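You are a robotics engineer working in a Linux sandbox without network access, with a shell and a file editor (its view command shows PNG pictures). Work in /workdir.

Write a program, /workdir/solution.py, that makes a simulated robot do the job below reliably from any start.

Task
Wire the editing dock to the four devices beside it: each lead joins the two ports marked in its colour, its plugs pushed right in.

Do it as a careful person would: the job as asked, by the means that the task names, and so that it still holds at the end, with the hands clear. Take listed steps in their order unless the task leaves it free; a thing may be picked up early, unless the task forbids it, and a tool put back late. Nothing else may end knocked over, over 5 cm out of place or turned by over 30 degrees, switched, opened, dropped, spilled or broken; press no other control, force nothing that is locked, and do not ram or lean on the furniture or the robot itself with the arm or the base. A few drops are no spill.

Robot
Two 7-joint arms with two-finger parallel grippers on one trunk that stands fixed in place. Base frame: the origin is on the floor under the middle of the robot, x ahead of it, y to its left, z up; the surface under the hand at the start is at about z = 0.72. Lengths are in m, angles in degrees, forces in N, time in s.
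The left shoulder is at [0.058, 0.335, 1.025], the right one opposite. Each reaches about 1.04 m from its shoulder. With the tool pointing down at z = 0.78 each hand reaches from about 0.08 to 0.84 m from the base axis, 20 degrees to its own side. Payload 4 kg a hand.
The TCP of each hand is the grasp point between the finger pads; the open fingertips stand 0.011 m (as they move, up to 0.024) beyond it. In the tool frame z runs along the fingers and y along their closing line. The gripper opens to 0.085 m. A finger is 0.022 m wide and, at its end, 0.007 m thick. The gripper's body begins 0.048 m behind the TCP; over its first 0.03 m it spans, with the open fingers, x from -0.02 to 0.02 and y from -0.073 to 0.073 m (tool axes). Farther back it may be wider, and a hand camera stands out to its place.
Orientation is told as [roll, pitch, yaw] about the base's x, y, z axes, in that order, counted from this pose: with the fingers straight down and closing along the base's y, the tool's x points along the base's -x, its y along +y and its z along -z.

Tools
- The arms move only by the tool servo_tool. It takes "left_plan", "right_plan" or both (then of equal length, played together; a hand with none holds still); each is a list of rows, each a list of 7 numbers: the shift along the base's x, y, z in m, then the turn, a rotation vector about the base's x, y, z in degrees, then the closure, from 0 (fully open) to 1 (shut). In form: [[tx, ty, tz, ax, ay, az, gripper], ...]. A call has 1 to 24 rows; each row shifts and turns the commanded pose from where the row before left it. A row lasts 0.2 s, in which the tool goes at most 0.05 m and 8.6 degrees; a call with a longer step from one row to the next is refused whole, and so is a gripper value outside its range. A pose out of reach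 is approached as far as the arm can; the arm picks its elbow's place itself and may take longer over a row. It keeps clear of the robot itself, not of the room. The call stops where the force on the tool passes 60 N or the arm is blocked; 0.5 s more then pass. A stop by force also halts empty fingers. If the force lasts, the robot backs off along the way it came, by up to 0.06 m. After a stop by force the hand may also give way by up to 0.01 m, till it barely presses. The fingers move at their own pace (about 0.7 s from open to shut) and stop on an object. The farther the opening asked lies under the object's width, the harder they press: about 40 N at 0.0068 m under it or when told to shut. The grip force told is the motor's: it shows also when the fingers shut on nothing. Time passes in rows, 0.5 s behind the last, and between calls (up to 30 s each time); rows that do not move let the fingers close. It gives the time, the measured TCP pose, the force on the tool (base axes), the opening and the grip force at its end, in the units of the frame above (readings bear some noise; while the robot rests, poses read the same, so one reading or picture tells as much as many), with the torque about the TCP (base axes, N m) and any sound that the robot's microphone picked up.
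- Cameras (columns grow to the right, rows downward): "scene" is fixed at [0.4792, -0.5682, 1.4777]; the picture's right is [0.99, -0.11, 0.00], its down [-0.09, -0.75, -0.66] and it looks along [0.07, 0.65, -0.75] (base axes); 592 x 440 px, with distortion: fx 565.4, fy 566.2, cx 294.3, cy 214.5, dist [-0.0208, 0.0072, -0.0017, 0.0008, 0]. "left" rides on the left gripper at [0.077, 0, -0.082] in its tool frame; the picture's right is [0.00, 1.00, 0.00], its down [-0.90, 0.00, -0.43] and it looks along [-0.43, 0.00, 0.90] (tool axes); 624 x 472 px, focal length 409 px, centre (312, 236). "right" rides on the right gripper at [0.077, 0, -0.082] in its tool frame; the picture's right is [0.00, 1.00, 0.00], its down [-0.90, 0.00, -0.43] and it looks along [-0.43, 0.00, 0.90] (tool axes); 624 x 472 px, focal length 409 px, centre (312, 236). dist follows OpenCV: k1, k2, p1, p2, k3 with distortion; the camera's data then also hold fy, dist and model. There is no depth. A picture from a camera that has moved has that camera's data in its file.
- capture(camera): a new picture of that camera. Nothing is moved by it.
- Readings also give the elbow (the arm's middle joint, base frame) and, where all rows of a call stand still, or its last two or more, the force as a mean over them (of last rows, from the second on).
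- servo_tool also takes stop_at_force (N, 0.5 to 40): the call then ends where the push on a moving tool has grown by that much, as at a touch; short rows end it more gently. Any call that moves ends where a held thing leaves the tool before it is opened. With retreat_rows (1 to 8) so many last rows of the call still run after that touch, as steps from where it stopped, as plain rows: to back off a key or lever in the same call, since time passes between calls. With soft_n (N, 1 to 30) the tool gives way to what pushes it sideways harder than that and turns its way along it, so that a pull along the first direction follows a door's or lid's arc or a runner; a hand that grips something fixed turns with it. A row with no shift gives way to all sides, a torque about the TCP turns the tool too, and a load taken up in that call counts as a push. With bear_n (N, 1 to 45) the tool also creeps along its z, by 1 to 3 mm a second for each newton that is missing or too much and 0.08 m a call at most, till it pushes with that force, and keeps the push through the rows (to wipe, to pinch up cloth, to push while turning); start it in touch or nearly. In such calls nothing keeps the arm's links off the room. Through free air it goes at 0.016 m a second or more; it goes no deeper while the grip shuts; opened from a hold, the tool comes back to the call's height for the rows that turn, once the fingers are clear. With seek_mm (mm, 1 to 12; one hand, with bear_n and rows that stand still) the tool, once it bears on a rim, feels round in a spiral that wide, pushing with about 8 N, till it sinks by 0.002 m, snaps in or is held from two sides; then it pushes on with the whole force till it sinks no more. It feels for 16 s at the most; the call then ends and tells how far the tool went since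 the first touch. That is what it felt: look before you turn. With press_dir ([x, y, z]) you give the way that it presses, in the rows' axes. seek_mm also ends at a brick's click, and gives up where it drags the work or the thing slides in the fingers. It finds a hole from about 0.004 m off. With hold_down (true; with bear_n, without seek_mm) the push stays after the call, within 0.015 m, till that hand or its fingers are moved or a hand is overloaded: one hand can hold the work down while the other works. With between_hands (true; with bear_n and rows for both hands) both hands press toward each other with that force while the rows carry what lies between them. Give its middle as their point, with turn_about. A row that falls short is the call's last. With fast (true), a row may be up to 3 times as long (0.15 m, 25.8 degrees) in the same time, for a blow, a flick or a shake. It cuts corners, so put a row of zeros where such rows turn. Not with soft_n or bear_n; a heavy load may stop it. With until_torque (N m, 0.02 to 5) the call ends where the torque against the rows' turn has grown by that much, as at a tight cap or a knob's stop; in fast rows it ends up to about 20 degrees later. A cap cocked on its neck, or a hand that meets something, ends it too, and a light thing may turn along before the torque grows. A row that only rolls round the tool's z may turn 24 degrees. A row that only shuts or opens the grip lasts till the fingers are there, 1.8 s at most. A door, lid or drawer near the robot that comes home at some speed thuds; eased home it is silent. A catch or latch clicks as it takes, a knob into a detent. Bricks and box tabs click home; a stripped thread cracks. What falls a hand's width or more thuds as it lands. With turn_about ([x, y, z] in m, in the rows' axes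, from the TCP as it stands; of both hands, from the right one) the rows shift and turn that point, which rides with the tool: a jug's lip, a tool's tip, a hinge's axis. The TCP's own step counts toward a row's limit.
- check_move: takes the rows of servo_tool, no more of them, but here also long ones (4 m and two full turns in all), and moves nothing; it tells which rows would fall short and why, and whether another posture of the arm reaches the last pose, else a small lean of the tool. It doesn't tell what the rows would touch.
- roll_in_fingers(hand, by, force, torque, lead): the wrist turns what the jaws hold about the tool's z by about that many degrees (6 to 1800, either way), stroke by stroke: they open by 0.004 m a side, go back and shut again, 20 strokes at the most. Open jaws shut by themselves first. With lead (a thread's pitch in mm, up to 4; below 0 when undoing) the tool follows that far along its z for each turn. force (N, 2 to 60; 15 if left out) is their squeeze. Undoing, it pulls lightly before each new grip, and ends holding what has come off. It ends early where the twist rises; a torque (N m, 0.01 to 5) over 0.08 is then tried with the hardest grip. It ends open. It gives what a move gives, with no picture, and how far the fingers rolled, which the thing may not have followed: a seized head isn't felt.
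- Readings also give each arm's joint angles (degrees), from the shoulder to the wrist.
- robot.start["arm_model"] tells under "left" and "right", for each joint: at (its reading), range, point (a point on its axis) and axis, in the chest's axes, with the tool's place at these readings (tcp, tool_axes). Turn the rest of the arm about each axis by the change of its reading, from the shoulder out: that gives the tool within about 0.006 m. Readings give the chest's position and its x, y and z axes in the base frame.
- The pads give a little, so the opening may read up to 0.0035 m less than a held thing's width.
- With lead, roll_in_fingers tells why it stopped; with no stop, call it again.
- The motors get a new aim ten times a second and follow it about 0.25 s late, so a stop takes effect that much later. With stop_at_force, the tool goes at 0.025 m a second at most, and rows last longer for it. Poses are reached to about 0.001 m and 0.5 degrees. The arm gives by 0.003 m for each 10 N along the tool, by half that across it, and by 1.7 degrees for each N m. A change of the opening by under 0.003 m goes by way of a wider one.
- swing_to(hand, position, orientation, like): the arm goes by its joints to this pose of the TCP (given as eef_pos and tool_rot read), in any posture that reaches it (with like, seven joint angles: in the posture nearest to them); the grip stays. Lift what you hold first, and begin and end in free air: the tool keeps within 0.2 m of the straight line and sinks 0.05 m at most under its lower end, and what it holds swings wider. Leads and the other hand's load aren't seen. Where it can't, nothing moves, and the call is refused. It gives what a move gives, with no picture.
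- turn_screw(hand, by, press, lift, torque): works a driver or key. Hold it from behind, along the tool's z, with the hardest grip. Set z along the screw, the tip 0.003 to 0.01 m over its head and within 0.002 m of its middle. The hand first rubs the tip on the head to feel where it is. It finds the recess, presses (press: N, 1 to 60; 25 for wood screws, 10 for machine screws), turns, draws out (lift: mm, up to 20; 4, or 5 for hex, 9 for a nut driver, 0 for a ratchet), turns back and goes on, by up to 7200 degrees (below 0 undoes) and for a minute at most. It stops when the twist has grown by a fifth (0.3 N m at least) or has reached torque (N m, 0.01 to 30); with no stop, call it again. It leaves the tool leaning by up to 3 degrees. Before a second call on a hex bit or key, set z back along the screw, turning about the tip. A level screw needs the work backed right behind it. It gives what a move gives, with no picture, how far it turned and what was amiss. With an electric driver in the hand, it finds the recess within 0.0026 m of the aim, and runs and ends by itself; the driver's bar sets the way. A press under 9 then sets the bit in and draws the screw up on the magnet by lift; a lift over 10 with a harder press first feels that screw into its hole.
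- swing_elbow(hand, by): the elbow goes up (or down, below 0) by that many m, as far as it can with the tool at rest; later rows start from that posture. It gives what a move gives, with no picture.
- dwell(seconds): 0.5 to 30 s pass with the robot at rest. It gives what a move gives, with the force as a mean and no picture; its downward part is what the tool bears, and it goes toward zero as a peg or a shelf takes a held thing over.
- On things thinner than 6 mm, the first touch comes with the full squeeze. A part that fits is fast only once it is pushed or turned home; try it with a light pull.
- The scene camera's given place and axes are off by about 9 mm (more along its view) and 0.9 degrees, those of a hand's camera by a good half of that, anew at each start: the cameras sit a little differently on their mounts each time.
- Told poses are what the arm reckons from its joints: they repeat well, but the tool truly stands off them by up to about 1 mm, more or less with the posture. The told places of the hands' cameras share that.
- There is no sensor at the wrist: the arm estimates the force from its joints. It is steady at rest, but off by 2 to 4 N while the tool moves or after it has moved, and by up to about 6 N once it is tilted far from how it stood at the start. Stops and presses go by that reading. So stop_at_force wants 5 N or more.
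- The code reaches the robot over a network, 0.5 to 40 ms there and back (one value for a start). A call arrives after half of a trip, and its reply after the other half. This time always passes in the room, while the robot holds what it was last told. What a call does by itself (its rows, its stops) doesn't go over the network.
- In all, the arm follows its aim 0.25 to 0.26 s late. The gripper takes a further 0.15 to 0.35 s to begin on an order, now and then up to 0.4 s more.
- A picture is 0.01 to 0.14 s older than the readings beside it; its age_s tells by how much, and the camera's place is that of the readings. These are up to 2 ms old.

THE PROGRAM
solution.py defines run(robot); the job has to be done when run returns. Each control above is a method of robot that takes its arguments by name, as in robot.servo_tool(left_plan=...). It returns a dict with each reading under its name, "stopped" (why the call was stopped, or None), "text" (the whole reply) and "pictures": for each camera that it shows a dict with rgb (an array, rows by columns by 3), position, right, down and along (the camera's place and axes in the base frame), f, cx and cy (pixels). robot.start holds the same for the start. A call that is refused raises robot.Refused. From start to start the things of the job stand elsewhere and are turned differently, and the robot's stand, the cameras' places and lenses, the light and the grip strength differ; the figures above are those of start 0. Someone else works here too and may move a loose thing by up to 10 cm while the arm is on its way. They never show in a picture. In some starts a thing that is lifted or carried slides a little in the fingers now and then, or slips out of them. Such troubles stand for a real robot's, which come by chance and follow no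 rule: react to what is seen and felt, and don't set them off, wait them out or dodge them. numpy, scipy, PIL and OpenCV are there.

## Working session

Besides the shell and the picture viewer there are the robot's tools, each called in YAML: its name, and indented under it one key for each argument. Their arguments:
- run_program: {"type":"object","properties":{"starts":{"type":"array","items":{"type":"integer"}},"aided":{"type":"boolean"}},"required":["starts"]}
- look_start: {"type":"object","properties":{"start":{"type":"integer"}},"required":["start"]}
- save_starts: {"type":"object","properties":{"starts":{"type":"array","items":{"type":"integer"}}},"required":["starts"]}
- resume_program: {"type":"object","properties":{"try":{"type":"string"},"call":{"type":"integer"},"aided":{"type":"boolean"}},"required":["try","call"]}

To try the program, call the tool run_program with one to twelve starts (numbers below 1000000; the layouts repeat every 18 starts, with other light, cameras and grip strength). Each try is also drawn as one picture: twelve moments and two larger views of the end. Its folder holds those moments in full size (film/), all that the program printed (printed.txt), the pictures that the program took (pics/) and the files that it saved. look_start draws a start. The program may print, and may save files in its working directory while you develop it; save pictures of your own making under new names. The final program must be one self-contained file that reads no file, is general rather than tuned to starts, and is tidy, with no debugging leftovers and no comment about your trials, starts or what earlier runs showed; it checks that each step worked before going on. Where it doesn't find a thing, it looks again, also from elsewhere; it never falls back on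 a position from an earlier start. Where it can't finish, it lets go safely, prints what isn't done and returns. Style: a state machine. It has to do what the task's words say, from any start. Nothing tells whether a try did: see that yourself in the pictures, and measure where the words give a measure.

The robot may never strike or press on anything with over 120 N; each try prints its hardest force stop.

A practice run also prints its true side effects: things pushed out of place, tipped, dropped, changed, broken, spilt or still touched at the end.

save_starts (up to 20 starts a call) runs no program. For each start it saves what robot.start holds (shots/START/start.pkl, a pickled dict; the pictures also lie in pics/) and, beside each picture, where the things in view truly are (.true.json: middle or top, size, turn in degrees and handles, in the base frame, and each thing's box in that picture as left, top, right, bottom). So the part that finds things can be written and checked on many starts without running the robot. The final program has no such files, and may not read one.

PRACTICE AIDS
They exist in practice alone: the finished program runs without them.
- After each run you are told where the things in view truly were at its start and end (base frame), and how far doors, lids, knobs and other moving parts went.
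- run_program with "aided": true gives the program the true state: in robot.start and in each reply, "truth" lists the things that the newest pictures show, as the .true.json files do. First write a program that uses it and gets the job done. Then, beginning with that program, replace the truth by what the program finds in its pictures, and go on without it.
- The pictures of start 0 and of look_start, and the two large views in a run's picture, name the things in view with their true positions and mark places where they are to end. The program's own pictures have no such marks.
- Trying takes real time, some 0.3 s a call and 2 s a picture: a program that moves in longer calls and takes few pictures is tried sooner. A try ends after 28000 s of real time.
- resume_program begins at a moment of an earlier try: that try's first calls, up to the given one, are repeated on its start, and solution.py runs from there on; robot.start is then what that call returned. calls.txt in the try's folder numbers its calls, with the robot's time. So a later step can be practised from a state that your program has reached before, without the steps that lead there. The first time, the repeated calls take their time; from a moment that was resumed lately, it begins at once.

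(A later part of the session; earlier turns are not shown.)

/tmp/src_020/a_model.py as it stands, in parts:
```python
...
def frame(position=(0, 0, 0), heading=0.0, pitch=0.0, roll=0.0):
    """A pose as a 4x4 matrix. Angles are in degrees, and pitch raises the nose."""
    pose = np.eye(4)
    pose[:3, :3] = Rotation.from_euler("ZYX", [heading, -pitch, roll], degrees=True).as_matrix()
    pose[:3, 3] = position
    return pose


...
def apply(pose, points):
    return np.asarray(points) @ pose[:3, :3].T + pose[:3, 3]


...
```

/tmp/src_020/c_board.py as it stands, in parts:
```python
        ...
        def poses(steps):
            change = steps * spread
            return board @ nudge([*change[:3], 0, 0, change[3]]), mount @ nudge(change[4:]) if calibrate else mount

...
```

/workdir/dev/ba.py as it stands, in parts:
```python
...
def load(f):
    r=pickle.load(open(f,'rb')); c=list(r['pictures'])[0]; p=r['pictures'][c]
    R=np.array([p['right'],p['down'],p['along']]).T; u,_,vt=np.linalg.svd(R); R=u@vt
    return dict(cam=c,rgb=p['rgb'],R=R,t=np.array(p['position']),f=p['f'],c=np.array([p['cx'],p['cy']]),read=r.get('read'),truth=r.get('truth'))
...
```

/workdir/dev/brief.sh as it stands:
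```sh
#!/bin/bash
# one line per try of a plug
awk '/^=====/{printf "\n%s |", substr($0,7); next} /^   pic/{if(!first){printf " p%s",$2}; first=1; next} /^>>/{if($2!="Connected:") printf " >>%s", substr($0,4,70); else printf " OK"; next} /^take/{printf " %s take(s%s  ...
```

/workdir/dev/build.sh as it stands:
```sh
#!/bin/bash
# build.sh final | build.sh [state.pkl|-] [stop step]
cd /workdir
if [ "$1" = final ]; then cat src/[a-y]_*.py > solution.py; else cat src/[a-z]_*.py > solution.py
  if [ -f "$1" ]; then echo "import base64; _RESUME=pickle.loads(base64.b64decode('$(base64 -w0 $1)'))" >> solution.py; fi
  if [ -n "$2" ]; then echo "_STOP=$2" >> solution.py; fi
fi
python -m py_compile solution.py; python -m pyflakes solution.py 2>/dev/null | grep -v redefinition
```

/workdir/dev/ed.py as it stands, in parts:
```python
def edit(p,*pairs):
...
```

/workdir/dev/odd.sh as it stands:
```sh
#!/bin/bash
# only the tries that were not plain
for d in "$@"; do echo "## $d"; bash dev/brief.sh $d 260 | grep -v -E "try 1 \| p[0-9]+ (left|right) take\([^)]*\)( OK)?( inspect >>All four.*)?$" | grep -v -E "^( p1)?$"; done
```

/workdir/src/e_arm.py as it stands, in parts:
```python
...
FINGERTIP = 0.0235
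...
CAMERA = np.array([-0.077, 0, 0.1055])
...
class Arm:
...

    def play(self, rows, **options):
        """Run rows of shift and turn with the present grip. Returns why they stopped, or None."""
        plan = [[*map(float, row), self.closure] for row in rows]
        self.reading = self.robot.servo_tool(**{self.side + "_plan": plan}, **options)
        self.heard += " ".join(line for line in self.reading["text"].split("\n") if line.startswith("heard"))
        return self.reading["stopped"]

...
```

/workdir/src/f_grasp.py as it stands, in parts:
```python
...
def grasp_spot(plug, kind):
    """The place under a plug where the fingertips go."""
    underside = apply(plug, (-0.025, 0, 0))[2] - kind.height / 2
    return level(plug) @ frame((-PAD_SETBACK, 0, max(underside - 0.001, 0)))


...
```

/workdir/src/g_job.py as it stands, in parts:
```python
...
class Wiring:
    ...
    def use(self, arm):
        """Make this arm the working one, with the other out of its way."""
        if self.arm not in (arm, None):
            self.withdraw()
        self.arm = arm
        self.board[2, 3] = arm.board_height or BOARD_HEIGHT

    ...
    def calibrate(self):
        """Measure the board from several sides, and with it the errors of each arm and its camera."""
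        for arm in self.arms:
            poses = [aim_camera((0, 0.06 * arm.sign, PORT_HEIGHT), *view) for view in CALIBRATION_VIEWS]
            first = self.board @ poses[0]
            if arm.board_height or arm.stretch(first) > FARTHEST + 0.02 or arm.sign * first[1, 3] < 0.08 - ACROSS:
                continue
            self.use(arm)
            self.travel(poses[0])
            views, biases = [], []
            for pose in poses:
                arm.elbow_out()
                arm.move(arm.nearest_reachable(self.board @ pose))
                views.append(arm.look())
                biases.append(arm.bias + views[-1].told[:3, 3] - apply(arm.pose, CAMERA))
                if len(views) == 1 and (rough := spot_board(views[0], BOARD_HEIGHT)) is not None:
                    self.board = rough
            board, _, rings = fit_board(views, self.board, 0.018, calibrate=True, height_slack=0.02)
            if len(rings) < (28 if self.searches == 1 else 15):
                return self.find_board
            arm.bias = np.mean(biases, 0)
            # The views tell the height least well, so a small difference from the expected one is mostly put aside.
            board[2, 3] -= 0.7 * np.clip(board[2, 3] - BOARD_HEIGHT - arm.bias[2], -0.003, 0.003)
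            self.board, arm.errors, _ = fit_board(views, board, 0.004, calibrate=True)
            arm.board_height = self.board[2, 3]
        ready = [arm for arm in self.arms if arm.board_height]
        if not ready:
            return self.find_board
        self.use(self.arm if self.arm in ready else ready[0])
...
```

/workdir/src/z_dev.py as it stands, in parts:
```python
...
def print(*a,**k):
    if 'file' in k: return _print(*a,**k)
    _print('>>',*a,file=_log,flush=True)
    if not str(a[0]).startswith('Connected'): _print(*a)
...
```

```bash
cd /workdir; cat dev/use.py; cat > dev/bias.py <<'E'
exec(open('/workdir/dev/use.py').read())
import glob
for d in sys.argv[1:]:
    for side in('right','left'):
        A=[];b=[];rots=[]
        for f in sorted(glob.glob(d+'/cap_*.pkl')):
            r=pickle.load(open(f,'rb'))
            if side not in r['pictures']: continue
            p=r['pictures'][side]; rd=r['read']
            roll,pitch,yaw=rd[side+'_tool_rot']
            H=frame(rd[side+'_eef_pos'],yaw,-pitch,roll)@frame((0,0,-FINGERTIP))
            A.append(np.c_[np.eye(3),H[:3,:3]]); b.append(np.array(p['position'])-apply(H,CAMERA))
            rots.append((r['tag'],H[:3,:3].T@np.array(p['along'])))
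        if not A: continue
        cal=[i for i,t in enumerate(rots) if t[0]=='calibrate']
        out=''
        for name,idx in(('all',range(len(A))),('cal',cal)):
            if not len(idx): continue
            AA=np.vstack([A[i] for i in idx]); bb=np.concatenate([b[i] for i in idx])
            x=np.linalg.lstsq(AA,bb,rcond=None)[0]
            out+=' | %s base %s hand %s res %.2f'%(name,(x[:3]*1e3).round(1),(x[3:]*1e3).round(1),np.std(AA@x-bb)*1e3)
        print(d[-8:],side,out)
E
python dev/bias.py runs/043_* runs/042_start6005 runs/042_start6009
```

```text
import glob,pickle,json,time,sys,os
for _f in sorted(glob.glob('/workdir/src/[a-y]_*.py')): exec(compile(open(_f).read(),_f,'exec'))
np.set_printoptions(precision=4,suppress=True,linewidth=170)
class _R: pass
def arm_of(d,side):
    st=pickle.load(open(sorted(glob.glob(d+'/state*.pkl'))[0],'rb'))['start']; r=_R(); r.start=st; return Arm(r,side)
def as_errors(m):
    m=np.asarray(m)
    return m if m.ndim==1 else np.r_[m[:3,3],Rotation.from_matrix(m[:3,:3]).as_rotvec(),np.zeros(5)]
def loadv(f,errors=None):
    r=pickle.load(open(f,'rb')); c=list(r['pictures'])[0]; arm=arm_of(os.path.dirname(f),c); arm.reading=r['read']
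    e=np.zeros(11) if errors is None else as_errors(r['extra']['mount']) if isinstance(errors,str) else as_errors(errors)
    v=View(r['pictures'][c],r['read'][c+'_grip_width'],arm.twists(),e); v.cam=c; v.read=r['read']; v.truth=r.get('truth'); v.tag=r.get('tag'); v.extra=r.get('extra'); v.file=f
    arm.errors=e; arm.bias=r['extra']['bias']; v.hand=arm.pose
    return v
def loadp(d,n,opening=0.085,errors=np.zeros(11)):
    f=glob.glob('%s/pics/%03d_*.png'%(d,n))[0]; p=json.load(open(f[:-3]+'json')); p['rgb']=cv2.imread(f)[...,::-1].copy()
    return View(p,opening,np.zeros((5,6)),errors)
def disp(v,g=0.7): return np.ascontiguousarray(np.clip((v.rgb[...,::-1]/255.)**g*255,0,255).astype('uint8'))
def sheet(ims,cols,name='view/a.png'):
    ims=list(ims)
    while len(ims)%cols: ims.append(ims[0]*0)
    cv2.imwrite('/workdir/'+name,np.vstack([np.hstack(ims[i:i+cols]) for i in range(0,len(ims),cols)]))
KINDS={17:USB_A,14:USB_C,21:HDMI,15:RJ45}
def true_plugs(truth):
    out=[]
    for t in truth or []:
        if 'plug' in t['name']:
            k=KINDS[round(t['size'][0]*1000)]
            out.append((t['name'].split()[0],k,frame(t['centre'],t['yaw']+90)@frame((t['size'][2]/2-k.tip,0,0)),t['tilt']))
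    return out
def draw_plug(im,v,P,k,col=(0,255,0),s=1,o=(0,0)):
    pts=np.concatenate(plug_outline(v,P,k))[:,0]
    for q in (v.project(apply(P,pts))+0.5-o)*s-0.5: cv2.circle(im,tuple(np.round(q*16).astype(int)),12,col,-1,cv2.LINE_AA,4)
def crop_plug(v,P,k,r=70,s=2,extra=()):
    c=v.project(apply(P,[-k.length/2,0,0])).astype(int); o=np.clip(c-r,0,[624-2*r,472-2*r])
    im=cv2.resize(disp(v)[o[1]:o[1]+2*r,o[0]:o[0]+2*r],None,fx=s,fy=s,interpolation=cv2.INTER_CUBIC)
    for Q in extra: draw_plug(im,v,Q,k,(255,0,255),s,o)
    draw_plug(im,v,P,k,(0,255,0),s,o); return im
def rel(A,B):
    D=inv(A)@B; return '%s %s'%((D[:3,3]*1e3).round(1),angles(D).round(1))
tart7000 right  | all base [0.6 0.1 1.1] hand [ 0.1  0.1 -0.5] res 0.15 | cal base [ 0.4 -0.1  1. ] hand [ 0.2  0.3 -0.4] res 0.13
tart7000 left  | all base [ 0.6 -0.1 -0.8] hand [ 0.1  0.1 -0.7] res 0.16 | cal base [ 0.8 -0.3 -1. ] hand [ 0.   0.3 -0.5] res 0.14
tart7001 right  | all base [-0.7 -0.1  1.3] hand [ 0.1 -0.  -0.5] res 0.15 | cal base [-0.5 -0.1  1.2] hand [-0.1  0.1 -0.3] res 0.09
tart7001 left  | all base [-0.7  0.2 -1.2] hand [ 2.9 -0.  -6.3] res 0.16 | cal base [-0.8  0.  -1.3] hand [ 3.   0.1 -6.2] res 0.11
tart7002 right  | all base [-0.1  0.6  1.2] hand [ 0.1 -0.1 -0.7] res 0.16 | cal base [-0.2  0.6  1.7] hand [-0.  -0.2 -1.1] res 0.13
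tart7002 left  | all base [ 0.1  0.6 -0.9] hand [ 0.1 -0.1 -0.4] res 0.16 | cal base [ 0.1  0.5 -0.7] hand [-0.1  0.  -0.6] res 0.15
tart7003 left  | all base [-0.4 -0.3 -0.7] hand [-0.2 -0.  -0.7] res 0.15 | cal base [-0.2 -0.5 -1. ] hand [ 0.1  0.2 -0.4] res 0.14
tart7004 right  | all base [0.7 0.1 1.2] hand [ 0.8 -0.  -1.8] res 0.13 | cal base [ 0.9 -0.   1.2] hand [ 0.6  0.1 -1.8] res 0.11
tart7004 left  | all base [ 0.6 -0.3 -0.8] hand [-0.   0.1 -0.7] res 0.16 | cal base [ 0.5 -0.3 -0.2] hand [-0.1  0.1 -1.2] res 0.17
tart7005 right  | all base [-0.2  0.7  1.2] hand [ 0.2  0.  -0.3] res 0.15 | cal base [0.  0.8 1.2] hand [ 0.  -0.  -0.3] res 0.11
tart7005 left  | all base [ 0.   0.7 -1. ] hand [ 0.2  0.  -0.7] res 0.14 | cal base [-0.1  0.5 -0.8] hand [ 0.1  0.2 -1. ] res 0.14
tart7006 right  | all base [ 0.3 -0.6  1.3] hand [ 0.1  0.  -0.3] res 0.13 | cal base [ 0.1 -0.7  0.8] hand [ 0.6  0.1 -0. ] res 0.10
tart7006 left  | all base [ 0.2 -0.7 -1.4] hand [ 0.1  0.  -0.4] res 0.14 | cal base [ 0.4 -0.9 -1.6] hand [ 0.   0.1 -0.1] res 0.13
tart7007 left  | all base [ 0.6  0.2 -0.9] hand [ 0.   0.  -0.6] res 0.15 | cal base [ 0.5  0.1 -1.2] hand [ 0.3  0.  -0.5] res 0.12
tart7008 right  | all base [-0.5  0.2  1.2] hand [ 0.1  0.1 -0.6] res 0.16 | cal base [-0.5  0.3  0.8] hand [ 0.4 -0.  -0.2] res 0.14
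tart7008 left  | all base [-0.4  0.4 -1. ] hand [ 0.1 -0.  -0.5] res 0.13 | cal base [-0.5  0.4 -1.1] hand [ 0.2 -0.  -0.5] res 0.12
tart7009 right  | all base [-0.8 -0.2  1.5] hand [ 0.1 -0.1 -0.4] res 0.16 | cal base [-0.8 -0.2  1.5] hand [ 0.2 -0.1 -0.4] res 0.14
tart7009 left  | all base [-0.8 -0.  -1.6] hand [ 0.2 -0.  -0.2] res 0.16 | cal base [-0.7 -0.1 -1.2] hand [-0.1 -0.  -0.5] res 0.15
tart7010 right  | all base [ 0.4 -0.4  0.9] hand [ 0.1  0.  -0.4] res 0.16 | cal base [ 0.6 -0.2  0.8] hand [-0.2 -0.1 -0.3] res 0.11
tart7010 left  | all base [ 0.2 -0.5 -0.6] hand [ 0.   0.  -0.8] res 0.15 | cal base [ 0.4 -0.7 -0.3] hand [-0.2  0.2 -1. ] res 0.14
tart7011 right  | all base [0.2 0.6 1.5] hand [ 0.1  0.1 -0.5] res 0.16 | cal base [0.6 0.7 1.6] hand [-0.3  0.1 -0.4] res 0.09
tart7011 left  | all base [ 0.4  0.8 -1.2] hand [ 0.  -0.1 -0.6] res 0.16 | cal base [ 0.4  0.9 -1.2] hand [ 0.1 -0.2 -0.5] res 0.09
tart6005 right  | all base [ 0.7 -0.2  1.3] hand [ 1.2 -0.  -2.5] res 0.17 | cal base [ 0.6 -0.4  1.2] hand [ 1.3  0.1 -2.5] res 0.15
tart6005 left  | all base [ 0.6 -0.4 -1.7] hand [ 0.2  0.  -0.1] res 0.16 | cal base [ 0.4 -0.4 -1.6] hand [ 0.4 -0.  -0.2] res 0.14
tart6009 right  | all base [-0.1 -0.8  1.3] hand [ 0.1  0.  -0.4] res 0.14 | cal base [-0.3 -1.   0.9] hand [ 0.4  0.3 -0.1] res 0.13
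tart6009 left  | all base [-0.3 -0.7 -1.1] hand [-0.6  0.  -1. ] res 0.17 | cal base [-0.3 -0.6 -1.3] hand [-0.4 -0.2 -0.9] res 0.10
```

```bash
cd /workdir; cat dev/ed.py; for d in runs/0[1-4]*; do [ -f $d/log.txt ] && grep -o "bias.*" $d/log.txt | head -1 | python3 -c "
import sys,re
s=sys.stdin.read(); v=[float(x) for x in re.findall(r'-?\d+\.\d*',s)]
if len(v)==6 and (v[0]>1.5 or v[3]>1.5 or v[2]<-0.1 or v[5]<-2.4): print('$d',v)"; done
cat > dev/bias1.py <<'E'
exec(open('/workdir/dev/use.py').read())
out=[]
for d in sys.argv[1:]:
    for side in('right','left'):
        G=[];X=[]
        for f in sorted(glob.glob(d+'/cap_*.pkl'))[:20]:
            r=pickle.load(open(f,'rb'))
            if side not in r['pictures'] or r['tag']!='calibrate': continue
            p=r['pictures'][side]; rd=r['read']
            roll,pitch,yaw=rd[side+'_tool_rot']
            H=frame(rd[side+'_eef_pos'],yaw,-pitch,roll)@frame((0,0,-FINGERTIP))
            G.append(np.array(p['position'])-apply(H,CAMERA)); X.append(p['along'])
        if not G: continue
        G=np.array(G);X=np.array(X);S=X-X.mean(0)
        out.append(round((S*G).sum()/(S**2).sum()*1e3,1))
print(sorted(map(float,out)))
E
python dev/bias1.py runs/042_* runs/043_* runs/022_* runs/020_*
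```

```text
def edit(p,*pairs):
    s=open(p).read()
    for a,b in pairs:
        if isinstance(a,tuple):
            i=s.index(a[0]); j=s.index(a[1],i); s=s[:i]+b+s[j:]
        else:
            assert s.count(a)==1,(p,a,s.count(a)); s=s.replace(a,b)
    open(p,'w').write(s)
runs/016_start24 [-0.6, -0.2, 1.0, 0.3, 0.3, -2.6]
runs/042_start6005 [2.6, -0.3, -0.6, 0.8, -0.4, -1.7]
runs/043_start7001 [-0.5, 0.0, 0.9, 3.8, -0.1, -6.0]
runs/043_start7004 [2.0, 0.0, -0.3, 0.8, -0.2, -1.4]
[-0.3, 0.0, 0.0, 0.0, 0.1, 0.1, 0.1, 0.2, 0.2, 0.2, 0.2, 0.2, 0.3, 0.3, 0.3, 0.3, 0.3, 0.3, 0.4, 0.4, 0.4, 0.4, 0.4, 0.4, 0.4, 0.4, 0.4, 0.5, 0.5, 0.5, 0.5, 0.5, 0.5, 0.5, 0.5, 0.5, 0.5, 0.5, 0.5, 0.5, 0.5, 0.5, 0.5, 0.6, 0.6, 0.6, 0.6, 0.6, 0.6, 0.6, 0.6, 0.7, 0.7, 0.7, 0.7, 0.7, 0.7, 0.7, 0.8, 0.8, 0.8, 0.9, 1.7, 2.9, 6.9]
```

```bash
cd /workdir; python - <<'E'
exec(open('dev/ed.py').read())
edit('src/e_arm.py',
('''    def play(self, rows, **options):''','''    def match_camera(self, views, poses):
        """Take over the small steady shift with which the camera tells places, from views taken at these poses.

        A camera that sits farther along its line of sight than usual is no such shift, since that turns with the hand.
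        """
        gaps = np.array([view.told[:3, 3] - apply(pose, CAMERA) for view, pose in zip(views, poses)])
        sights = np.array([view.told[:3, 2] for view in views])
        turned = sights - sights.mean(0)
        farther = (turned * gaps).sum() / (turned ** 2).sum()
        self.bias += gaps.mean(0) - (farther - np.clip(farther, -0.0008, 0.0008)) * sights.mean(0)

    def play(self, rows, **options):'''))
edit('src/g_job.py',
('views, biases = [], []','views, reached = [], []'),
('biases.append(arm.bias + views[-1].told[:3, 3] - apply(arm.pose, CAMERA))','reached.append(arm.pose)'),
('arm.bias = np.mean(biases, 0)','arm.match_camera(views, reached)'))
edit('src/f_grasp.py',
('''    """The place under a plug where the fingertips go."""''','''    """The place under a plug where the fingertips go: deeper where it hangs in the air."""'''),
('max(underside - 0.001, 0)','max(underside - (0.0035 if underside > 0.012 else 0.001), 0)'))
E
bash dev/build.sh runs/043_start7001/state_214.pkl; echo ok
```

```text
ok
```

resume_program:
  try: "043_start7001"
  call: 214

```text
start 7001: the program ran to its end; ended at 477 s after 128 calls; force stops 0; side effects: none; picture: runs/044_start7001/film.png
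truly, at the start (base frame, m): red lead middle [0.636, -0.044, 0.733]; red plug middle [0.625, -0.264, 0.736], turned 177.0 degrees; red plug middle [0.647, 0.174, 0.735], turned -3.0 degrees; blue lead middle [0.564, -0.041, 0.733]; blue plug middle [0.553, -0.261, 0.736], turned 177.0 degrees; blue plug middle [0.575, 0.177, 0.735], turned -3.0 degrees; white lead middle [0.669, -0.107, 0.734]; white plug middle [0.68, 0.111, 0.736], turned -3.0 degrees; white plug middle [0.658, -0.325, 0.736], turned 177.0 degrees; yellow lead middle [0.597, -0.103, 0.734]; yellow plug middle [0.608, 0.119, 0.737], turned -3.0 degrees; yellow plug middle [0.586, -0.325, 0.737], turned 177.0 degrees; dock board middle [0.677, -0.077, 0.788], turned -93.0 degrees
truly, at the end (base frame, m): red lead middle [0.604, 0.107, 0.747]; red plug middle [0.705, -0.008, 0.763], turned -93.0 degrees; red plug middle [0.714, 0.197, 0.762], turned -93.0 degrees; blue lead middle [0.594, 0.025, 0.746]; blue plug middle [0.702, -0.055, 0.763], turned -93.0 degrees; blue plug middle [0.709, 0.09, 0.764], turned -95.0 degrees; white lead middle [0.584, -0.163, 0.746]; white plug middle [0.699, -0.102, 0.762], turned -93.0 degrees; white plug middle [0.691, -0.25, 0.763], turned -93.0 degrees; yellow lead middle [0.587, -0.246, 0.747]; yellow plug middle [0.701, -0.149, 0.763], turned -93.0 degrees; yellow plug middle [0.69, -0.361, 0.763], turned -93.0 degrees
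All four leads are connected.
```

```bash
cd /workdir; bash dev/odd.sh runs/044_*; bash dev/build.sh
```

```text
## runs/044_start7001
 p1 left take(s0 a0 t15 r0) OK
```

run_program:
  starts: [7001,8000,8001,8002,8003,8004,8005,8006,8007,8008,8009,8011]

```text
start 7001: the program ran to its end; ended at 434 s after 312 calls; force stops 0; side effects: none; picture: runs/045_start7001/film.png
truly, at the start (base frame, m): red lead middle [0.636, -0.044, 0.733]; red plug middle [0.625, -0.264, 0.736], turned 177.0 degrees; red plug middle [0.647, 0.174, 0.735], turned -3.0 degrees; blue lead middle [0.564, -0.041, 0.733]; blue plug middle [0.553, -0.261, 0.736], turned 177.0 degrees; blue plug middle [0.575, 0.177, 0.735], turned -3.0 degrees; white lead middle [0.669, -0.107, 0.734]; white plug middle [0.68, 0.111, 0.736], turned -3.0 degrees; white plug middle [0.658, -0.325, 0.736], turned 177.0 degrees; yellow lead middle [0.597, -0.103, 0.734]; yellow plug middle [0.608, 0.119, 0.737], turned -3.0 degrees; yellow plug middle [0.586, -0.325, 0.737], turned 177.0 degrees; dock board middle [0.677, -0.077, 0.788], turned -93.0 degrees
truly, at the end (base frame, m): red lead middle [0.604, 0.106, 0.747]; red plug middle [0.705, -0.008, 0.763], turned -93.0 degrees; red plug middle [0.715, 0.196, 0.763], turned -93.0 degrees; blue lead middle [0.594, 0.023, 0.746]; blue plug middle [0.702, -0.055, 0.763], turned -93.0 degrees; blue plug middle [0.709, 0.089, 0.763], turned -93.0 degrees; white lead middle [0.584, -0.162, 0.745]; white plug middle [0.699, -0.102, 0.762], turned -93.0 degrees; white plug middle [0.691, -0.25, 0.763], turned -93.0 degrees; yellow lead middle [0.587, -0.247, 0.746]; yellow plug middle [0.701, -0.149, 0.763], turned -93.0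 degrees; yellow plug middle [0.69, -0.361, 0.763], turned -93.0 degrees
All four leads are connected.

start 8000: the program ran to its end; ended at 435 s after 317 calls; force stops 0; side effects: none; picture: runs/045_start8000/film.png
truly, at the start (base frame, m): red lead middle [0.631, -0.015, 0.733]; red plug middle [0.636, -0.236, 0.736], turned -179.0 degrees; red plug middle [0.626, 0.203, 0.735], turned 1.0 degrees; blue lead middle [0.559, -0.017, 0.733]; blue plug middle [0.564, -0.237, 0.736], turned -179.0 degrees; blue plug middle [0.554, 0.201, 0.735], turned 1.0 degrees; white lead middle [0.668, -0.075, 0.734]; white plug middle [0.663, 0.143, 0.736], turned 1.0 degrees; white plug middle [0.673, -0.294, 0.736], turned -179.0 degrees; yellow lead middle [0.596, -0.077, 0.734]; yellow plug middle [0.591, 0.146, 0.737], turned 1.0 degrees; yellow plug middle [0.601, -0.299, 0.737], turned -179.0 degrees; dock board middle [0.674, -0.045, 0.788], turned -89.0 degrees
truly, at the end (base frame, m): red lead middle [0.588, 0.133, 0.747]; red plug middle [0.696, 0.026, 0.762], turned -89.0 degrees; red plug middle [0.692, 0.23, 0.763], turned -89.0 degrees; blue lead middle [0.583, 0.05, 0.745]; blue plug middle [0.698, -0.021, 0.763], turned -89.0 degrees; blue plug middle [0.694, 0.124, 0.762], turned -89.0 degrees; white lead middle [0.587, -0.138, 0.746]; white plug middle [0.698, -0.068, 0.763], turned -89.0 degrees; white plug middle [0.701, -0.217, 0.763], turned -89.0 degrees; yellow lead middle [0.596, -0.221, 0.746]; yellow plug middle [0.703, -0.115, 0.763], turned -89.0 degrees; yellow plug middle [0.707, -0.327, 0.763], turned -89.0 degrees
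All four leads are connected.

start 8001: the program ran to its end; ended at 499 s after 344 calls; force stops 0; side effects: none; picture: runs/045_start8001/film.png
truly, at the start (base frame, m): red lead middle [0.641, 0.004, 0.733]; red plug middle [0.638, -0.216, 0.736], turned 179.0 degrees; red plug middle [0.643, 0.222, 0.735], turned -1.0 degrees; blue lead middle [0.569, 0.005, 0.733]; blue plug middle [0.566, -0.216, 0.736], turned 179.0 degrees; blue plug middle [0.571, 0.223, 0.735], turned -1.0 degrees; white lead middle [0.676, -0.057, 0.734]; white plug middle [0.678, 0.161, 0.736], turned -1.0 degrees; white plug middle [0.674, -0.276, 0.736], turned 179.0 degrees; yellow lead middle [0.604, -0.056, 0.734]; yellow plug middle [0.606, 0.166, 0.737], turned -1.0 degrees; yellow plug middle [0.602, -0.279, 0.737], turned 179.0 degrees; dock board middle [0.682, -0.027, 0.788], turned -91.0 degrees
truly, at the end (base frame, m): red lead middle [0.602, 0.154, 0.747]; red plug middle [0.707, 0.043, 0.763], turned -91.0 degrees; red plug middle [0.709, 0.248, 0.762], turned -91.0 degrees; blue lead middle [0.595, 0.07, 0.746]; blue plug middle [0.707, -0.004, 0.763], turned -90.0 degrees; blue plug middle [0.708, 0.14, 0.762], turned -90.0 degrees; white lead middle [0.593, -0.116, 0.746]; white plug middle [0.706, -0.051, 0.763], turned -91.0 degrees; white plug middle [0.704, -0.199, 0.762], turned -91.0 degrees; yellow lead middle [0.6, -0.2, 0.747]; yellow plug middle [0.709, -0.098, 0.763], turned -91.0 degrees; yellow plug middle [0.707, -0.31, 0.763], turned -91.0 degrees
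The plug is not right in the dock (blue).
All four leads are connected.

start 8002: the program ran to its end; ended at 467 s after 336 calls; force stops 0; side effects: none; picture: runs/045_start8002/film.png
truly, at the start (base frame, m): red lead middle [0.634, 0.057, 0.733]; red plug middle [0.64, -0.164, 0.736], turned -178.0 degrees; red plug middle [0.629, 0.275, 0.735], turned 1.0 degrees; blue lead middle [0.562, 0.055, 0.733]; blue plug middle [0.568, -0.165, 0.736], turned -178.0 degrees; blue plug middle [0.557, 0.273, 0.735], turned 1.0 degrees; white lead middle [0.672, -0.003, 0.734]; white plug middle [0.666, 0.215, 0.736], turned 2.0 degrees; white plug middle [0.678, -0.222, 0.736], turned -179.0 degrees; yellow lead middle [0.6, -0.005, 0.734]; yellow plug middle [0.594, 0.217, 0.737], turned 2.0 degrees; yellow plug middle [0.606, -0.228, 0.737], turned -178.0 degrees; dock board middle [0.677, 0.027, 0.788], turned -89.0 degrees
truly, at the end (base frame, m): red lead middle [0.591, 0.205, 0.747]; red plug middle [0.7, 0.098, 0.763], turned -89.0 degrees; blue lead middle [0.586, 0.121, 0.745]; blue plug middle [0.701, 0.051, 0.763], turned -88.0 degrees; blue plug middle [0.697, 0.195, 0.762], turned -88.0 degrees; white lead middle [0.591, -0.067, 0.746]; white plug middle [0.701, 0.004, 0.763], turned -89.0 degrees; white plug middle [0.705, -0.145, 0.763], turned -88.0 degrees; yellow lead middle [0.601, -0.149, 0.747]; yellow plug middle [0.706, -0.043, 0.763], turned -88.0 degrees; yellow plug middle [0.712, -0.255, 0.763], turned -89.0 degrees
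aim: stopped in row 2 (left hand): the held thing left the tool; the commanded pose is now the measured one
All four leads are connected.

start 8003: the program ran to its end; ended at 441 s after 313 calls; force stops 0; side effects: none; picture: runs/045_start8003/film.png
truly, at the start (base frame, m): red lead middle [0.622, -0.016, 0.733]; red plug middle [0.622, -0.237, 0.736], turned 180.0 degrees; red plug middle [0.623, 0.202, 0.735], turned 0.0 degrees; blue lead middle [0.55, -0.016, 0.733]; blue plug middle [0.55, -0.237, 0.736], turned 180.0 degrees; blue plug middle [0.551, 0.202, 0.735], turned 0.0 degrees; white lead middle [0.658, -0.077, 0.734]; white plug middle [0.659, 0.141, 0.736], turned 0.0 degrees; white plug middle [0.658, -0.296, 0.736], turned 180.0 degrees; yellow lead middle [0.586, -0.077, 0.734]; yellow plug middle [0.587, 0.145, 0.737], turned 0.0 degrees; yellow plug middle [0.586, -0.3, 0.737], turned 180.0 degrees; dock board middle [0.664, -0.047, 0.788], turned -90.0 degrees
truly, at the end (base frame, m): red lead middle [0.583, 0.132, 0.747]; red plug middle [0.689, 0.023, 0.763], turned -90.0 degrees; blue lead middle [0.576, 0.049, 0.745]; blue plug middle [0.689, -0.024, 0.762], turned -90.0 degrees; blue plug middle [0.689, 0.121, 0.762], turned -90.0 degrees; white lead middle [0.576, -0.137, 0.745]; white plug middle [0.688, -0.071, 0.763], turned -90.0 degrees; white plug middle [0.688, -0.219, 0.763], turned -90.0 degrees; yellow lead middle [0.583, -0.221, 0.747]; yellow plug middle [0.692, -0.118, 0.763], turned -90.0 degrees; yellow plug middle [0.692, -0.33, 0.763], turned -90.0 degrees
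All four leads are connected.

start 8004: the program ran to its end; ended at 450 s after 332 calls; force stops 0; side effects: none; picture: runs/045_start8004/film.png
truly, at the start (base frame, m): red lead middle [0.656, -0.077, 0.733]; red plug middle [0.663, -0.297, 0.736], turned -178.0 degrees; red plug middle [0.649, 0.141, 0.735], turned 2.0 degrees; blue lead middle [0.584, -0.079, 0.733]; blue plug middle [0.591, -0.299, 0.736], turned -178.0 degrees; blue plug middle [0.577, 0.139, 0.735], turned 2.0 degrees; white lead middle [0.694, -0.137, 0.734]; white plug middle [0.687, 0.082, 0.736], turned 2.0 degrees; white plug middle [0.701, -0.355, 0.736], turned -178.0 degrees; yellow lead middle [0.622, -0.139, 0.734]; yellow plug middle [0.615, 0.084, 0.737], turned 2.0 degrees; yellow plug middle [0.629, -0.361, 0.737], turned -178.0 degrees; dock board middle [0.699, -0.106, 0.788], turned -88.0 degrees
truly, at the end (base frame, m): red lead middle [0.612, 0.071, 0.747]; red plug middle [0.721, -0.035, 0.763], turned -88.0 degrees; red plug middle [0.715, 0.169, 0.763], turned -88.0 degrees; blue lead middle [0.608, -0.012, 0.745]; blue plug middle [0.723, -0.082, 0.763], turned -88.0 degrees; blue plug middle [0.718, 0.062, 0.762], turned -88.0 degrees; white lead middle [0.613, -0.198, 0.745]; white plug middle [0.723, -0.129, 0.763], turned -88.0 degrees; white plug middle [0.728, -0.278, 0.763], turned -88.0 degrees; yellow lead middle [0.623, -0.283, 0.747]; yellow plug middle [0.729, -0.176, 0.763], turned -88.0 degrees; yellow plug middle [0.735, -0.388, 0.763], turned -88.0 degrees
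aim: stopped in row 3 (right hand): the held thing left the tool; the commanded pose is now the measured one
All four leads are connected.

start 8005: the program ran to its end; ended at 430 s after 312 calls; force stops 0; side effects: none; picture: runs/045_start8005/film.png
truly, at the start (base frame, m): red lead middle [0.639, 0.089, 0.733]; red plug middle [0.627, -0.131, 0.736], turned 177.0 degrees; red plug middle [0.651, 0.307, 0.735], turned -3.0 degrees; blue lead middle [0.567, 0.093, 0.733]; blue plug middle [0.555, -0.127, 0.736], turned 177.0 degrees; blue plug middle [0.58, 0.311, 0.735], turned -3.0 degrees; white lead middle [0.672, 0.026, 0.734]; white plug middle [0.684, 0.244, 0.736], turned -3.0 degrees; white plug middle [0.66, -0.192, 0.736], turned 177.0 degrees; yellow lead middle [0.6, 0.03, 0.734]; yellow plug middle [0.612, 0.252, 0.737], turned -3.0 degrees; yellow plug middle [0.588, -0.192, 0.737], turned 177.0 degrees; dock board middle [0.68, 0.056, 0.788], turned -93.0 degrees
truly, at the end (base frame, m): red lead middle [0.608, 0.24, 0.747]; red plug middle [0.708, 0.125, 0.762], turned -93.0 degrees; red plug middle [0.719, 0.329, 0.763], turned -93.0 degrees; blue lead middle [0.597, 0.158, 0.745]; blue plug middle [0.705, 0.078, 0.763], turned -93.0 degrees; blue plug middle [0.713, 0.222, 0.762], turned -93.0 degrees; white lead middle [0.586, -0.031, 0.745]; white plug middle [0.702, 0.031, 0.762], turned -93.0 degrees; white plug middle [0.694, -0.117, 0.763], turned -93.0 degrees; yellow lead middle [0.589, -0.113, 0.747]; yellow plug middle [0.703, -0.016, 0.763], turned -93.0 degrees; yellow plug middle [0.691, -0.228, 0.763], turned -93.0 degrees
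All four leads are connected.

start 8006: the program ran to its end; ended at 443 s after 315 calls; force stops 0; side effects: none; picture: runs/045_start8006/film.png
truly, at the start (base frame, m): red lead middle [0.636, -0.036, 0.733]; red plug middle [0.63, -0.256, 0.736], turned 178.0 degrees; red plug middle [0.643, 0.182, 0.735], turned -2.0 degrees; blue lead middle [0.564, -0.034, 0.733]; blue plug middle [0.558, -0.254, 0.736], turned 178.0 degrees; blue plug middle [0.571, 0.184, 0.735], turned -2.0 degrees; white lead middle [0.671, -0.098, 0.734]; white plug middle [0.677, 0.12, 0.736], turned -2.0 degrees; white plug middle [0.664, -0.316, 0.736], turned 178.0 degrees; yellow lead middle [0.599, -0.096, 0.734]; yellow plug middle [0.605, 0.127, 0.737], turned -2.0 degrees; yellow plug middle [0.592, -0.318, 0.737], turned 178.0 degrees; dock board middle [0.678, -0.068, 0.788], turned -92.0 degrees
truly, at the end (base frame, m): red lead middle [0.601, 0.114, 0.747]; red plug middle [0.704, 0.001, 0.763], turned -92.0 degrees; blue lead middle [0.592, 0.031, 0.744]; blue plug middle [0.703, -0.045, 0.763], turned -92.0 degrees; blue plug middle [0.706, 0.099, 0.762], turned -92.0 degrees; white lead middle [0.587, -0.155, 0.746]; white plug middle [0.7, -0.092, 0.763], turned -92.0 degrees; white plug middle [0.696, -0.241, 0.763], turned -92.0 degrees; yellow lead middle [0.592, -0.24, 0.746]; yellow plug middle [0.703, -0.139, 0.763], turned -92.0 degrees; yellow plug middle [0.697, -0.352, 0.763], turned -92.0 degrees
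All four leads are connected.

start 8007: the program ran to its end; ended at 437 s after 310 calls; force stops 0; side effects: none; picture: runs/045_start8007/film.png
truly, at the start (base frame, m): red lead middle [0.648, 0.085, 0.733]; red plug middle [0.629, -0.134, 0.736], turned 175.0 degrees; red plug middle [0.668, 0.303, 0.735], turned -5.0 degrees; blue lead middle [0.577, 0.092, 0.733]; blue plug middle [0.557, -0.128, 0.736], turned 175.0 degrees; blue plug middle [0.596, 0.309, 0.735], turned -5.0 degrees; white lead middle [0.679, 0.021, 0.734]; white plug middle [0.698, 0.239, 0.736], turned -5.0 degrees; white plug middle [0.659, -0.196, 0.736], turned 175.0 degrees; yellow lead middle [0.607, 0.028, 0.734]; yellow plug middle [0.627, 0.25, 0.737], turned -5.0 degrees; yellow plug middle [0.587, -0.194, 0.737], turned 175.0 degrees; dock board middle [0.687, 0.051, 0.788], turned -95.0 degrees
truly, at the end (base frame, m): red lead middle [0.622, 0.237, 0.747]; red plug middle [0.718, 0.119, 0.762], turned -95.0 degrees; red plug middle [0.736, 0.322, 0.762], turned -95.0 degrees; blue lead middle [0.608, 0.155, 0.746]; blue plug middle [0.714, 0.072, 0.763], turned -95.0 degrees; blue plug middle [0.727, 0.216, 0.763], turned -96.0 degrees; white lead middle [0.591, -0.032, 0.746]; white plug middle [0.709, 0.025, 0.763], turned -95.0 degrees; white plug middle [0.695, -0.123, 0.762], turned -95.0 degrees; yellow lead middle [0.591, -0.115, 0.746]; yellow plug middle [0.708, -0.022, 0.763], turned -95.0 degrees; yellow plug middle [0.689, -0.233, 0.763], turned -95.0 degrees
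All four leads are connected.

start 8008: the program ran to its end; ended at 436 s after 312 calls; force stops 0; side effects: none; picture: runs/045_start8008/film.png
truly, at the start (base frame, m): red lead middle [0.628, -0.063, 0.733]; red plug middle [0.625, -0.284, 0.736], turned 179.0 degrees; red plug middle [0.631, 0.155, 0.735], turned -1.0 degrees; blue lead middle [0.556, -0.062, 0.733]; blue plug middle [0.553, -0.283, 0.736], turned 179.0 degrees; blue plug middle [0.559, 0.156, 0.735], turned -1.0 degrees; white lead middle [0.663, -0.125, 0.734]; white plug middle [0.666, 0.094, 0.736], turned -1.0 degrees; white plug middle [0.66, -0.343, 0.736], turned 179.0 degrees; yellow lead middle [0.591, -0.124, 0.734]; yellow plug middle [0.594, 0.099, 0.737], turned -1.0 degrees; yellow plug middle [0.588, -0.346, 0.737], turned 179.0 degrees; dock board middle [0.669, -0.095, 0.788], turned -91.0 degrees
truly, at the end (base frame, m): red lead middle [0.59, 0.086, 0.747]; red plug middle [0.695, -0.025, 0.763], turned -91.0 degrees; blue lead middle [0.583, 0.001, 0.746]; blue plug middle [0.694, -0.072, 0.763], turned -89.0 degrees; blue plug middle [0.696, 0.073, 0.763], turned -91.0 degrees; white lead middle [0.58, -0.183, 0.746]; white plug middle [0.692, -0.118, 0.763], turned -91.0 degrees; white plug middle [0.69, -0.267, 0.763], turned -91.0 degrees; yellow lead middle [0.586, -0.268, 0.746]; yellow plug middle [0.696, -0.166, 0.763], turned -91.0 degrees; yellow plug middle [0.693, -0.378, 0.763], turned -91.0 degrees
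All four leads are connected.

start 8009: the program ran to its end; ended at 457 s after 316 calls; force stops 0; side effects: none; picture: runs/045_start8009/film.png
truly, at the start (base frame, m): red lead middle [0.636, -0.044, 0.733]; red plug middle [0.625, -0.264, 0.736], turned 177.0 degrees; red plug middle [0.647, 0.174, 0.735], turned -3.0 degrees; blue lead middle [0.564, -0.041, 0.733]; blue plug middle [0.553, -0.261, 0.736], turned 177.0 degrees; blue plug middle [0.575, 0.177, 0.735], turned -3.0 degrees; white lead middle [0.669, -0.107, 0.734]; white plug middle [0.68, 0.111, 0.736], turned -3.0 degrees; white plug middle [0.658, -0.325, 0.736], turned 177.0 degrees; yellow lead middle [0.597, -0.103, 0.734]; yellow plug middle [0.608, 0.119, 0.737], turned -3.0 degrees; yellow plug middle [0.586, -0.325, 0.737], turned 177.0 degrees; dock board middle [0.677, -0.077, 0.788], turned -93.0 degrees
truly, at the end (base frame, m): red lead middle [0.604, 0.106, 0.746]; red plug middle [0.705, -0.008, 0.763], turned -93.0 degrees; blue lead middle [0.594, 0.025, 0.745]; blue plug middle [0.702, -0.055, 0.763], turned -92.0 degrees; blue plug middle [0.709, 0.089, 0.762], turned -93.0 degrees; white lead middle [0.584, -0.164, 0.746]; white plug middle [0.699, -0.102, 0.763], turned -93.0 degrees; white plug middle [0.691, -0.25, 0.763], turned -93.0 degrees; yellow lead middle [0.587, -0.246, 0.747]; yellow plug middle [0.701, -0.149, 0.763], turned -93.0 degrees; yellow plug middle [0.69, -0.361, 0.763], turned -93.0 degrees
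All four leads are connected.

start 8011: the program ran to its end; ended at 397 s after 294 calls; force stops 0; side effects: none; picture: runs/045_start8011/film.png
truly, at the start (base frame, m): red lead middle [0.409, 0.47, 0.733]; red plug middle [0.567, 0.316, 0.736], turned -134.0 degrees; red plug middle [0.253, 0.622, 0.735], turned 46.0 degrees; blue lead middle [0.359, 0.418, 0.733]; blue plug middle [0.517, 0.265, 0.736], turned -134.0 degrees; blue plug middle [0.202, 0.57, 0.735], turned 46.0 degrees; white lead middle [0.478, 0.453, 0.734]; white plug middle [0.321, 0.605, 0.736], turned 46.0 degrees; white plug middle [0.635, 0.301, 0.736], turned -134.0 degrees; yellow lead middle [0.428, 0.402, 0.734]; yellow plug middle [0.268, 0.557, 0.737], turned 46.0 degrees; yellow plug middle [0.588, 0.247, 0.737], turned -134.0 degrees; dock board middle [0.461, 0.478, 0.788], turned -44.0 degrees
truly, at the end (base frame, m): red lead middle [0.274, 0.545, 0.747]; red plug middle [0.427, 0.545, 0.763], turned -44.0 degrees; red plug middle [0.279, 0.687, 0.763], turned -46.0 degrees; blue lead middle [0.33, 0.482, 0.745]; blue plug middle [0.461, 0.512, 0.763], turned -44.0 degrees; blue plug middle [0.357, 0.613, 0.762], turned -44.0 degrees; white lead middle [0.464, 0.352, 0.746]; white plug middle [0.494, 0.479, 0.763], turned -44.0 degrees; white plug middle [0.601, 0.375, 0.763], turned -44.0 degrees; yellow lead middle [0.529, 0.299, 0.747]; yellow plug middle [0.531, 0.449, 0.763], turned -44.0 degrees; yellow plug middle [0.683, 0.301, 0.763], turned -44.0 degrees; dock board middle [0.461, 0.479, 0.788], turned -44.0 degrees
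All four leads are connected.
```

```bash
cd /workdir; bash dev/odd.sh runs/045_*; grep -n -A45 "===== dock (blue) try 1" runs/045_start8001/log.txt | cut -c1-260
```

```text
## runs/045_start7001
## runs/045_start8000
## runs/045_start8001
dock (blue) try 1 | p49 right take(s0 a0 t15 r0) >>The plug is not right in the dock (blue). right take(s0 a0 t15 r0) OK
## runs/045_start8002
card reader try 1 | p54 left take(s0 a0 t15 r0) >>aim: stopped in row 2 (left hand): the held thing left the tool; the c recover
card reader try 2 | p57 left take(s0 a0 t15 r0) OK inspect >>All four leads are connected.
## runs/045_start8003
## runs/045_start8004
picture server try 1 | p29 right take(s0 a-0 t15 r0) >>aim: stopped in row 3 (right hand): the held thing left the tool; the  recover
picture server try 2 | p32 right take(s0 a0 t15 r0) OK
## runs/045_start8005
## runs/045_start8006
## runs/045_start8007
## runs/045_start8008
## runs/045_start8009
## runs/045_start8011
189:===== dock (blue) try 1
190-find_plug left t=352 c=247 
191-   pic 49 right
192-   board 5 rings [-0.7 -0.1  0. ] [ 0.2 -0.   0. ]
193-   fit blue USB-C 1 seen 0.17 at [-152.6 -315.9    5.1] [-83.3   0.5  -0.4] moved [-2.  -0.3  0.1] [-0.8  0.5 -0.4] 
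194-   fit blue USB-C 1 seen 0.17 at [-152.5 -316.     4.9] [-83.3   0.3  -0.4] moved [-5.9 -0.3 -0.1] [-0.8  0.3 -0.4] 
195-   fit blue USB-C 1 seen 0.17 at [-152.6 -315.8    5.3] [-83.3   0.6  -0.4] moved [ 1.8 -0.3  0.3] [-0.8  0.6 -0.4] 
196-   fit blue USB-A 1 seen 1.00 at [-152.4 -315.9    4.4] [-82.5  -1.4  -0.2] moved [-2.  -0.1 -0.6] [-0.  -1.4 -0.2] 
197-approach right t=358 c=251 
198-   pic 50 right
199-   pic 51 right
200-   fit blue USB-A 2 seen 1.00 at [-152.9 -314.     6.2] [-82.4  -1.8  -0.1] moved [-1.9 -0.3  1.7] [ 0.1 -0.4  0.1] 
201-take right t=366 c=257 slide 0 aside 0 tilt 15 roll 0 [ -51  -69 -138]
202-carry right t=372 c=262 w 0.0167 held [17.2  0.  -3.7] [ -0.  -16.9  -0.2] dev [ 0.4 -0.5  0.1] [-0.1  0.2  0.3]
203-aim right t=378 c=264  [ -60  -62 -107]
204-   pic 52 right
205-   board 1 rings [ 0.3 -0.6  0. ] [ 0.1 -0.   0. ]
206-   fit blue USB-A 1 seen 0.98 at [-83.9  23.6  47.9] [-0.4  0.2 -0. ] moved [ 1.  -0.2 -0.1] [-0.  -0.2 -0. ] 
207-insert right t=380 c=267 w 0.0170 held [18.1 -0.2 -4.1] [ -0.  -17.2  -0.2] [-60 -65 -81]
208-   call 272 right F [-2.3  1.  -1.2] w 0.0167 stopped in row 3 (right hand): it sank and bears again, or is held from two sides; the commanded pose is now the measured one ['the right tool went since the first touch: [0.0063, -0.0011, -0.0002]', 'heard: sn
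209-release right t=397 c=272 plug at [-1.1 -0.6 -0.5] [-0.5  2.6  2.4] stretch 0.622
210-   pic 53 right
211-   board 5 rings [ 0.1 -0.1  0. ] [ 0. -0.  0.]
212-   fit blue USB-A 1 seen 1.00 at [-2.1 23.6 32.1] [-0.6  0.4  0.1] moved [-1.1  0.1  0.1] [-0.6  0.4  0.1] 
213-   fit blue USB-A 1 seen 1.00 at [-2.2 23.6 32.2] [-0.6  0.5  0.1] moved [7.3 0.1 0.2] [-0.6  0.5  0.1] 
214->> The plug is not right in the dock (blue).
215-next_port right t=404 c=278 
216-check_port right t=404 c=278 
217-   pic 54 right
218-   board 5 rings [-0.3  0.2  0. ] [-0. -0.  0.]
219-   fit blue USB-A 1 seen 1.00 at [-2.  23.6 32.1] [-0.5  0.5  0. ] moved [-1.   0.1  0.1] [-0.5  0.5  0. ] 
220-   fit blue USB-A 1 seen 1.00 at [-2.2 23.6 32.2] [-0.5  0.5  0. ] moved [7.3 0.1 0.2] [-0.5  0.5  0. ] 
221-approach right t=406 c=281 
222-   pic 55 right
223-   pic 56 right
224-   fit blue USB-A 2 seen 0.97 at [-2.2 23.6 32.7] [0.2 2.1 4.2] moved [-0.1  0.   0.6] [0.7 1.6 4.2] 
225-take right t=411 c=287 slide 0 aside 0 tilt 15 roll 0 [-61 -72 -63]
226-carry right t=418 c=293 w 0.0170 held [19.   0.   0.5] [  0. -13.   2.] dev [-0.3 -0.5 -0.1] [0.1 0.1 0.2]
227-   call 294 right F [-0.7  1.5  0. ] w 0.0167  ['heard: pop']
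228-aim right t=420 c=294  [-59 -66 -68]
229-   pic 57 right
230-   board 0 rings [0. 0. 0.] [-0. -0.  0.]
231-   board 0 rings [0. 0. 0.] [-0. -0.  0.]
232-   fit blue USB-A 1 seen 1.00 at [-85.9  23.9  47.2] [-0.1  0.4 -1.9] moved [-0.7 -0.1 -0.2] [ 0.1  0.2 -1.9] 
233-insert right t=422 c=297 w 0.0167 held [18.3 -0.1  0.5] [  0.1 -12.8   0.1] [-59 -69 -74]
234-   call 300 right F [-2.4  1.   0.4] w 0.0167 stopped in row 3 (right hand): it sank and bears again, or is held from two sides; the commanded pose is now the measured one ['the right tool went since the first touch: [0.008, -0.0001, 0.0042]', 'heard: snap
```

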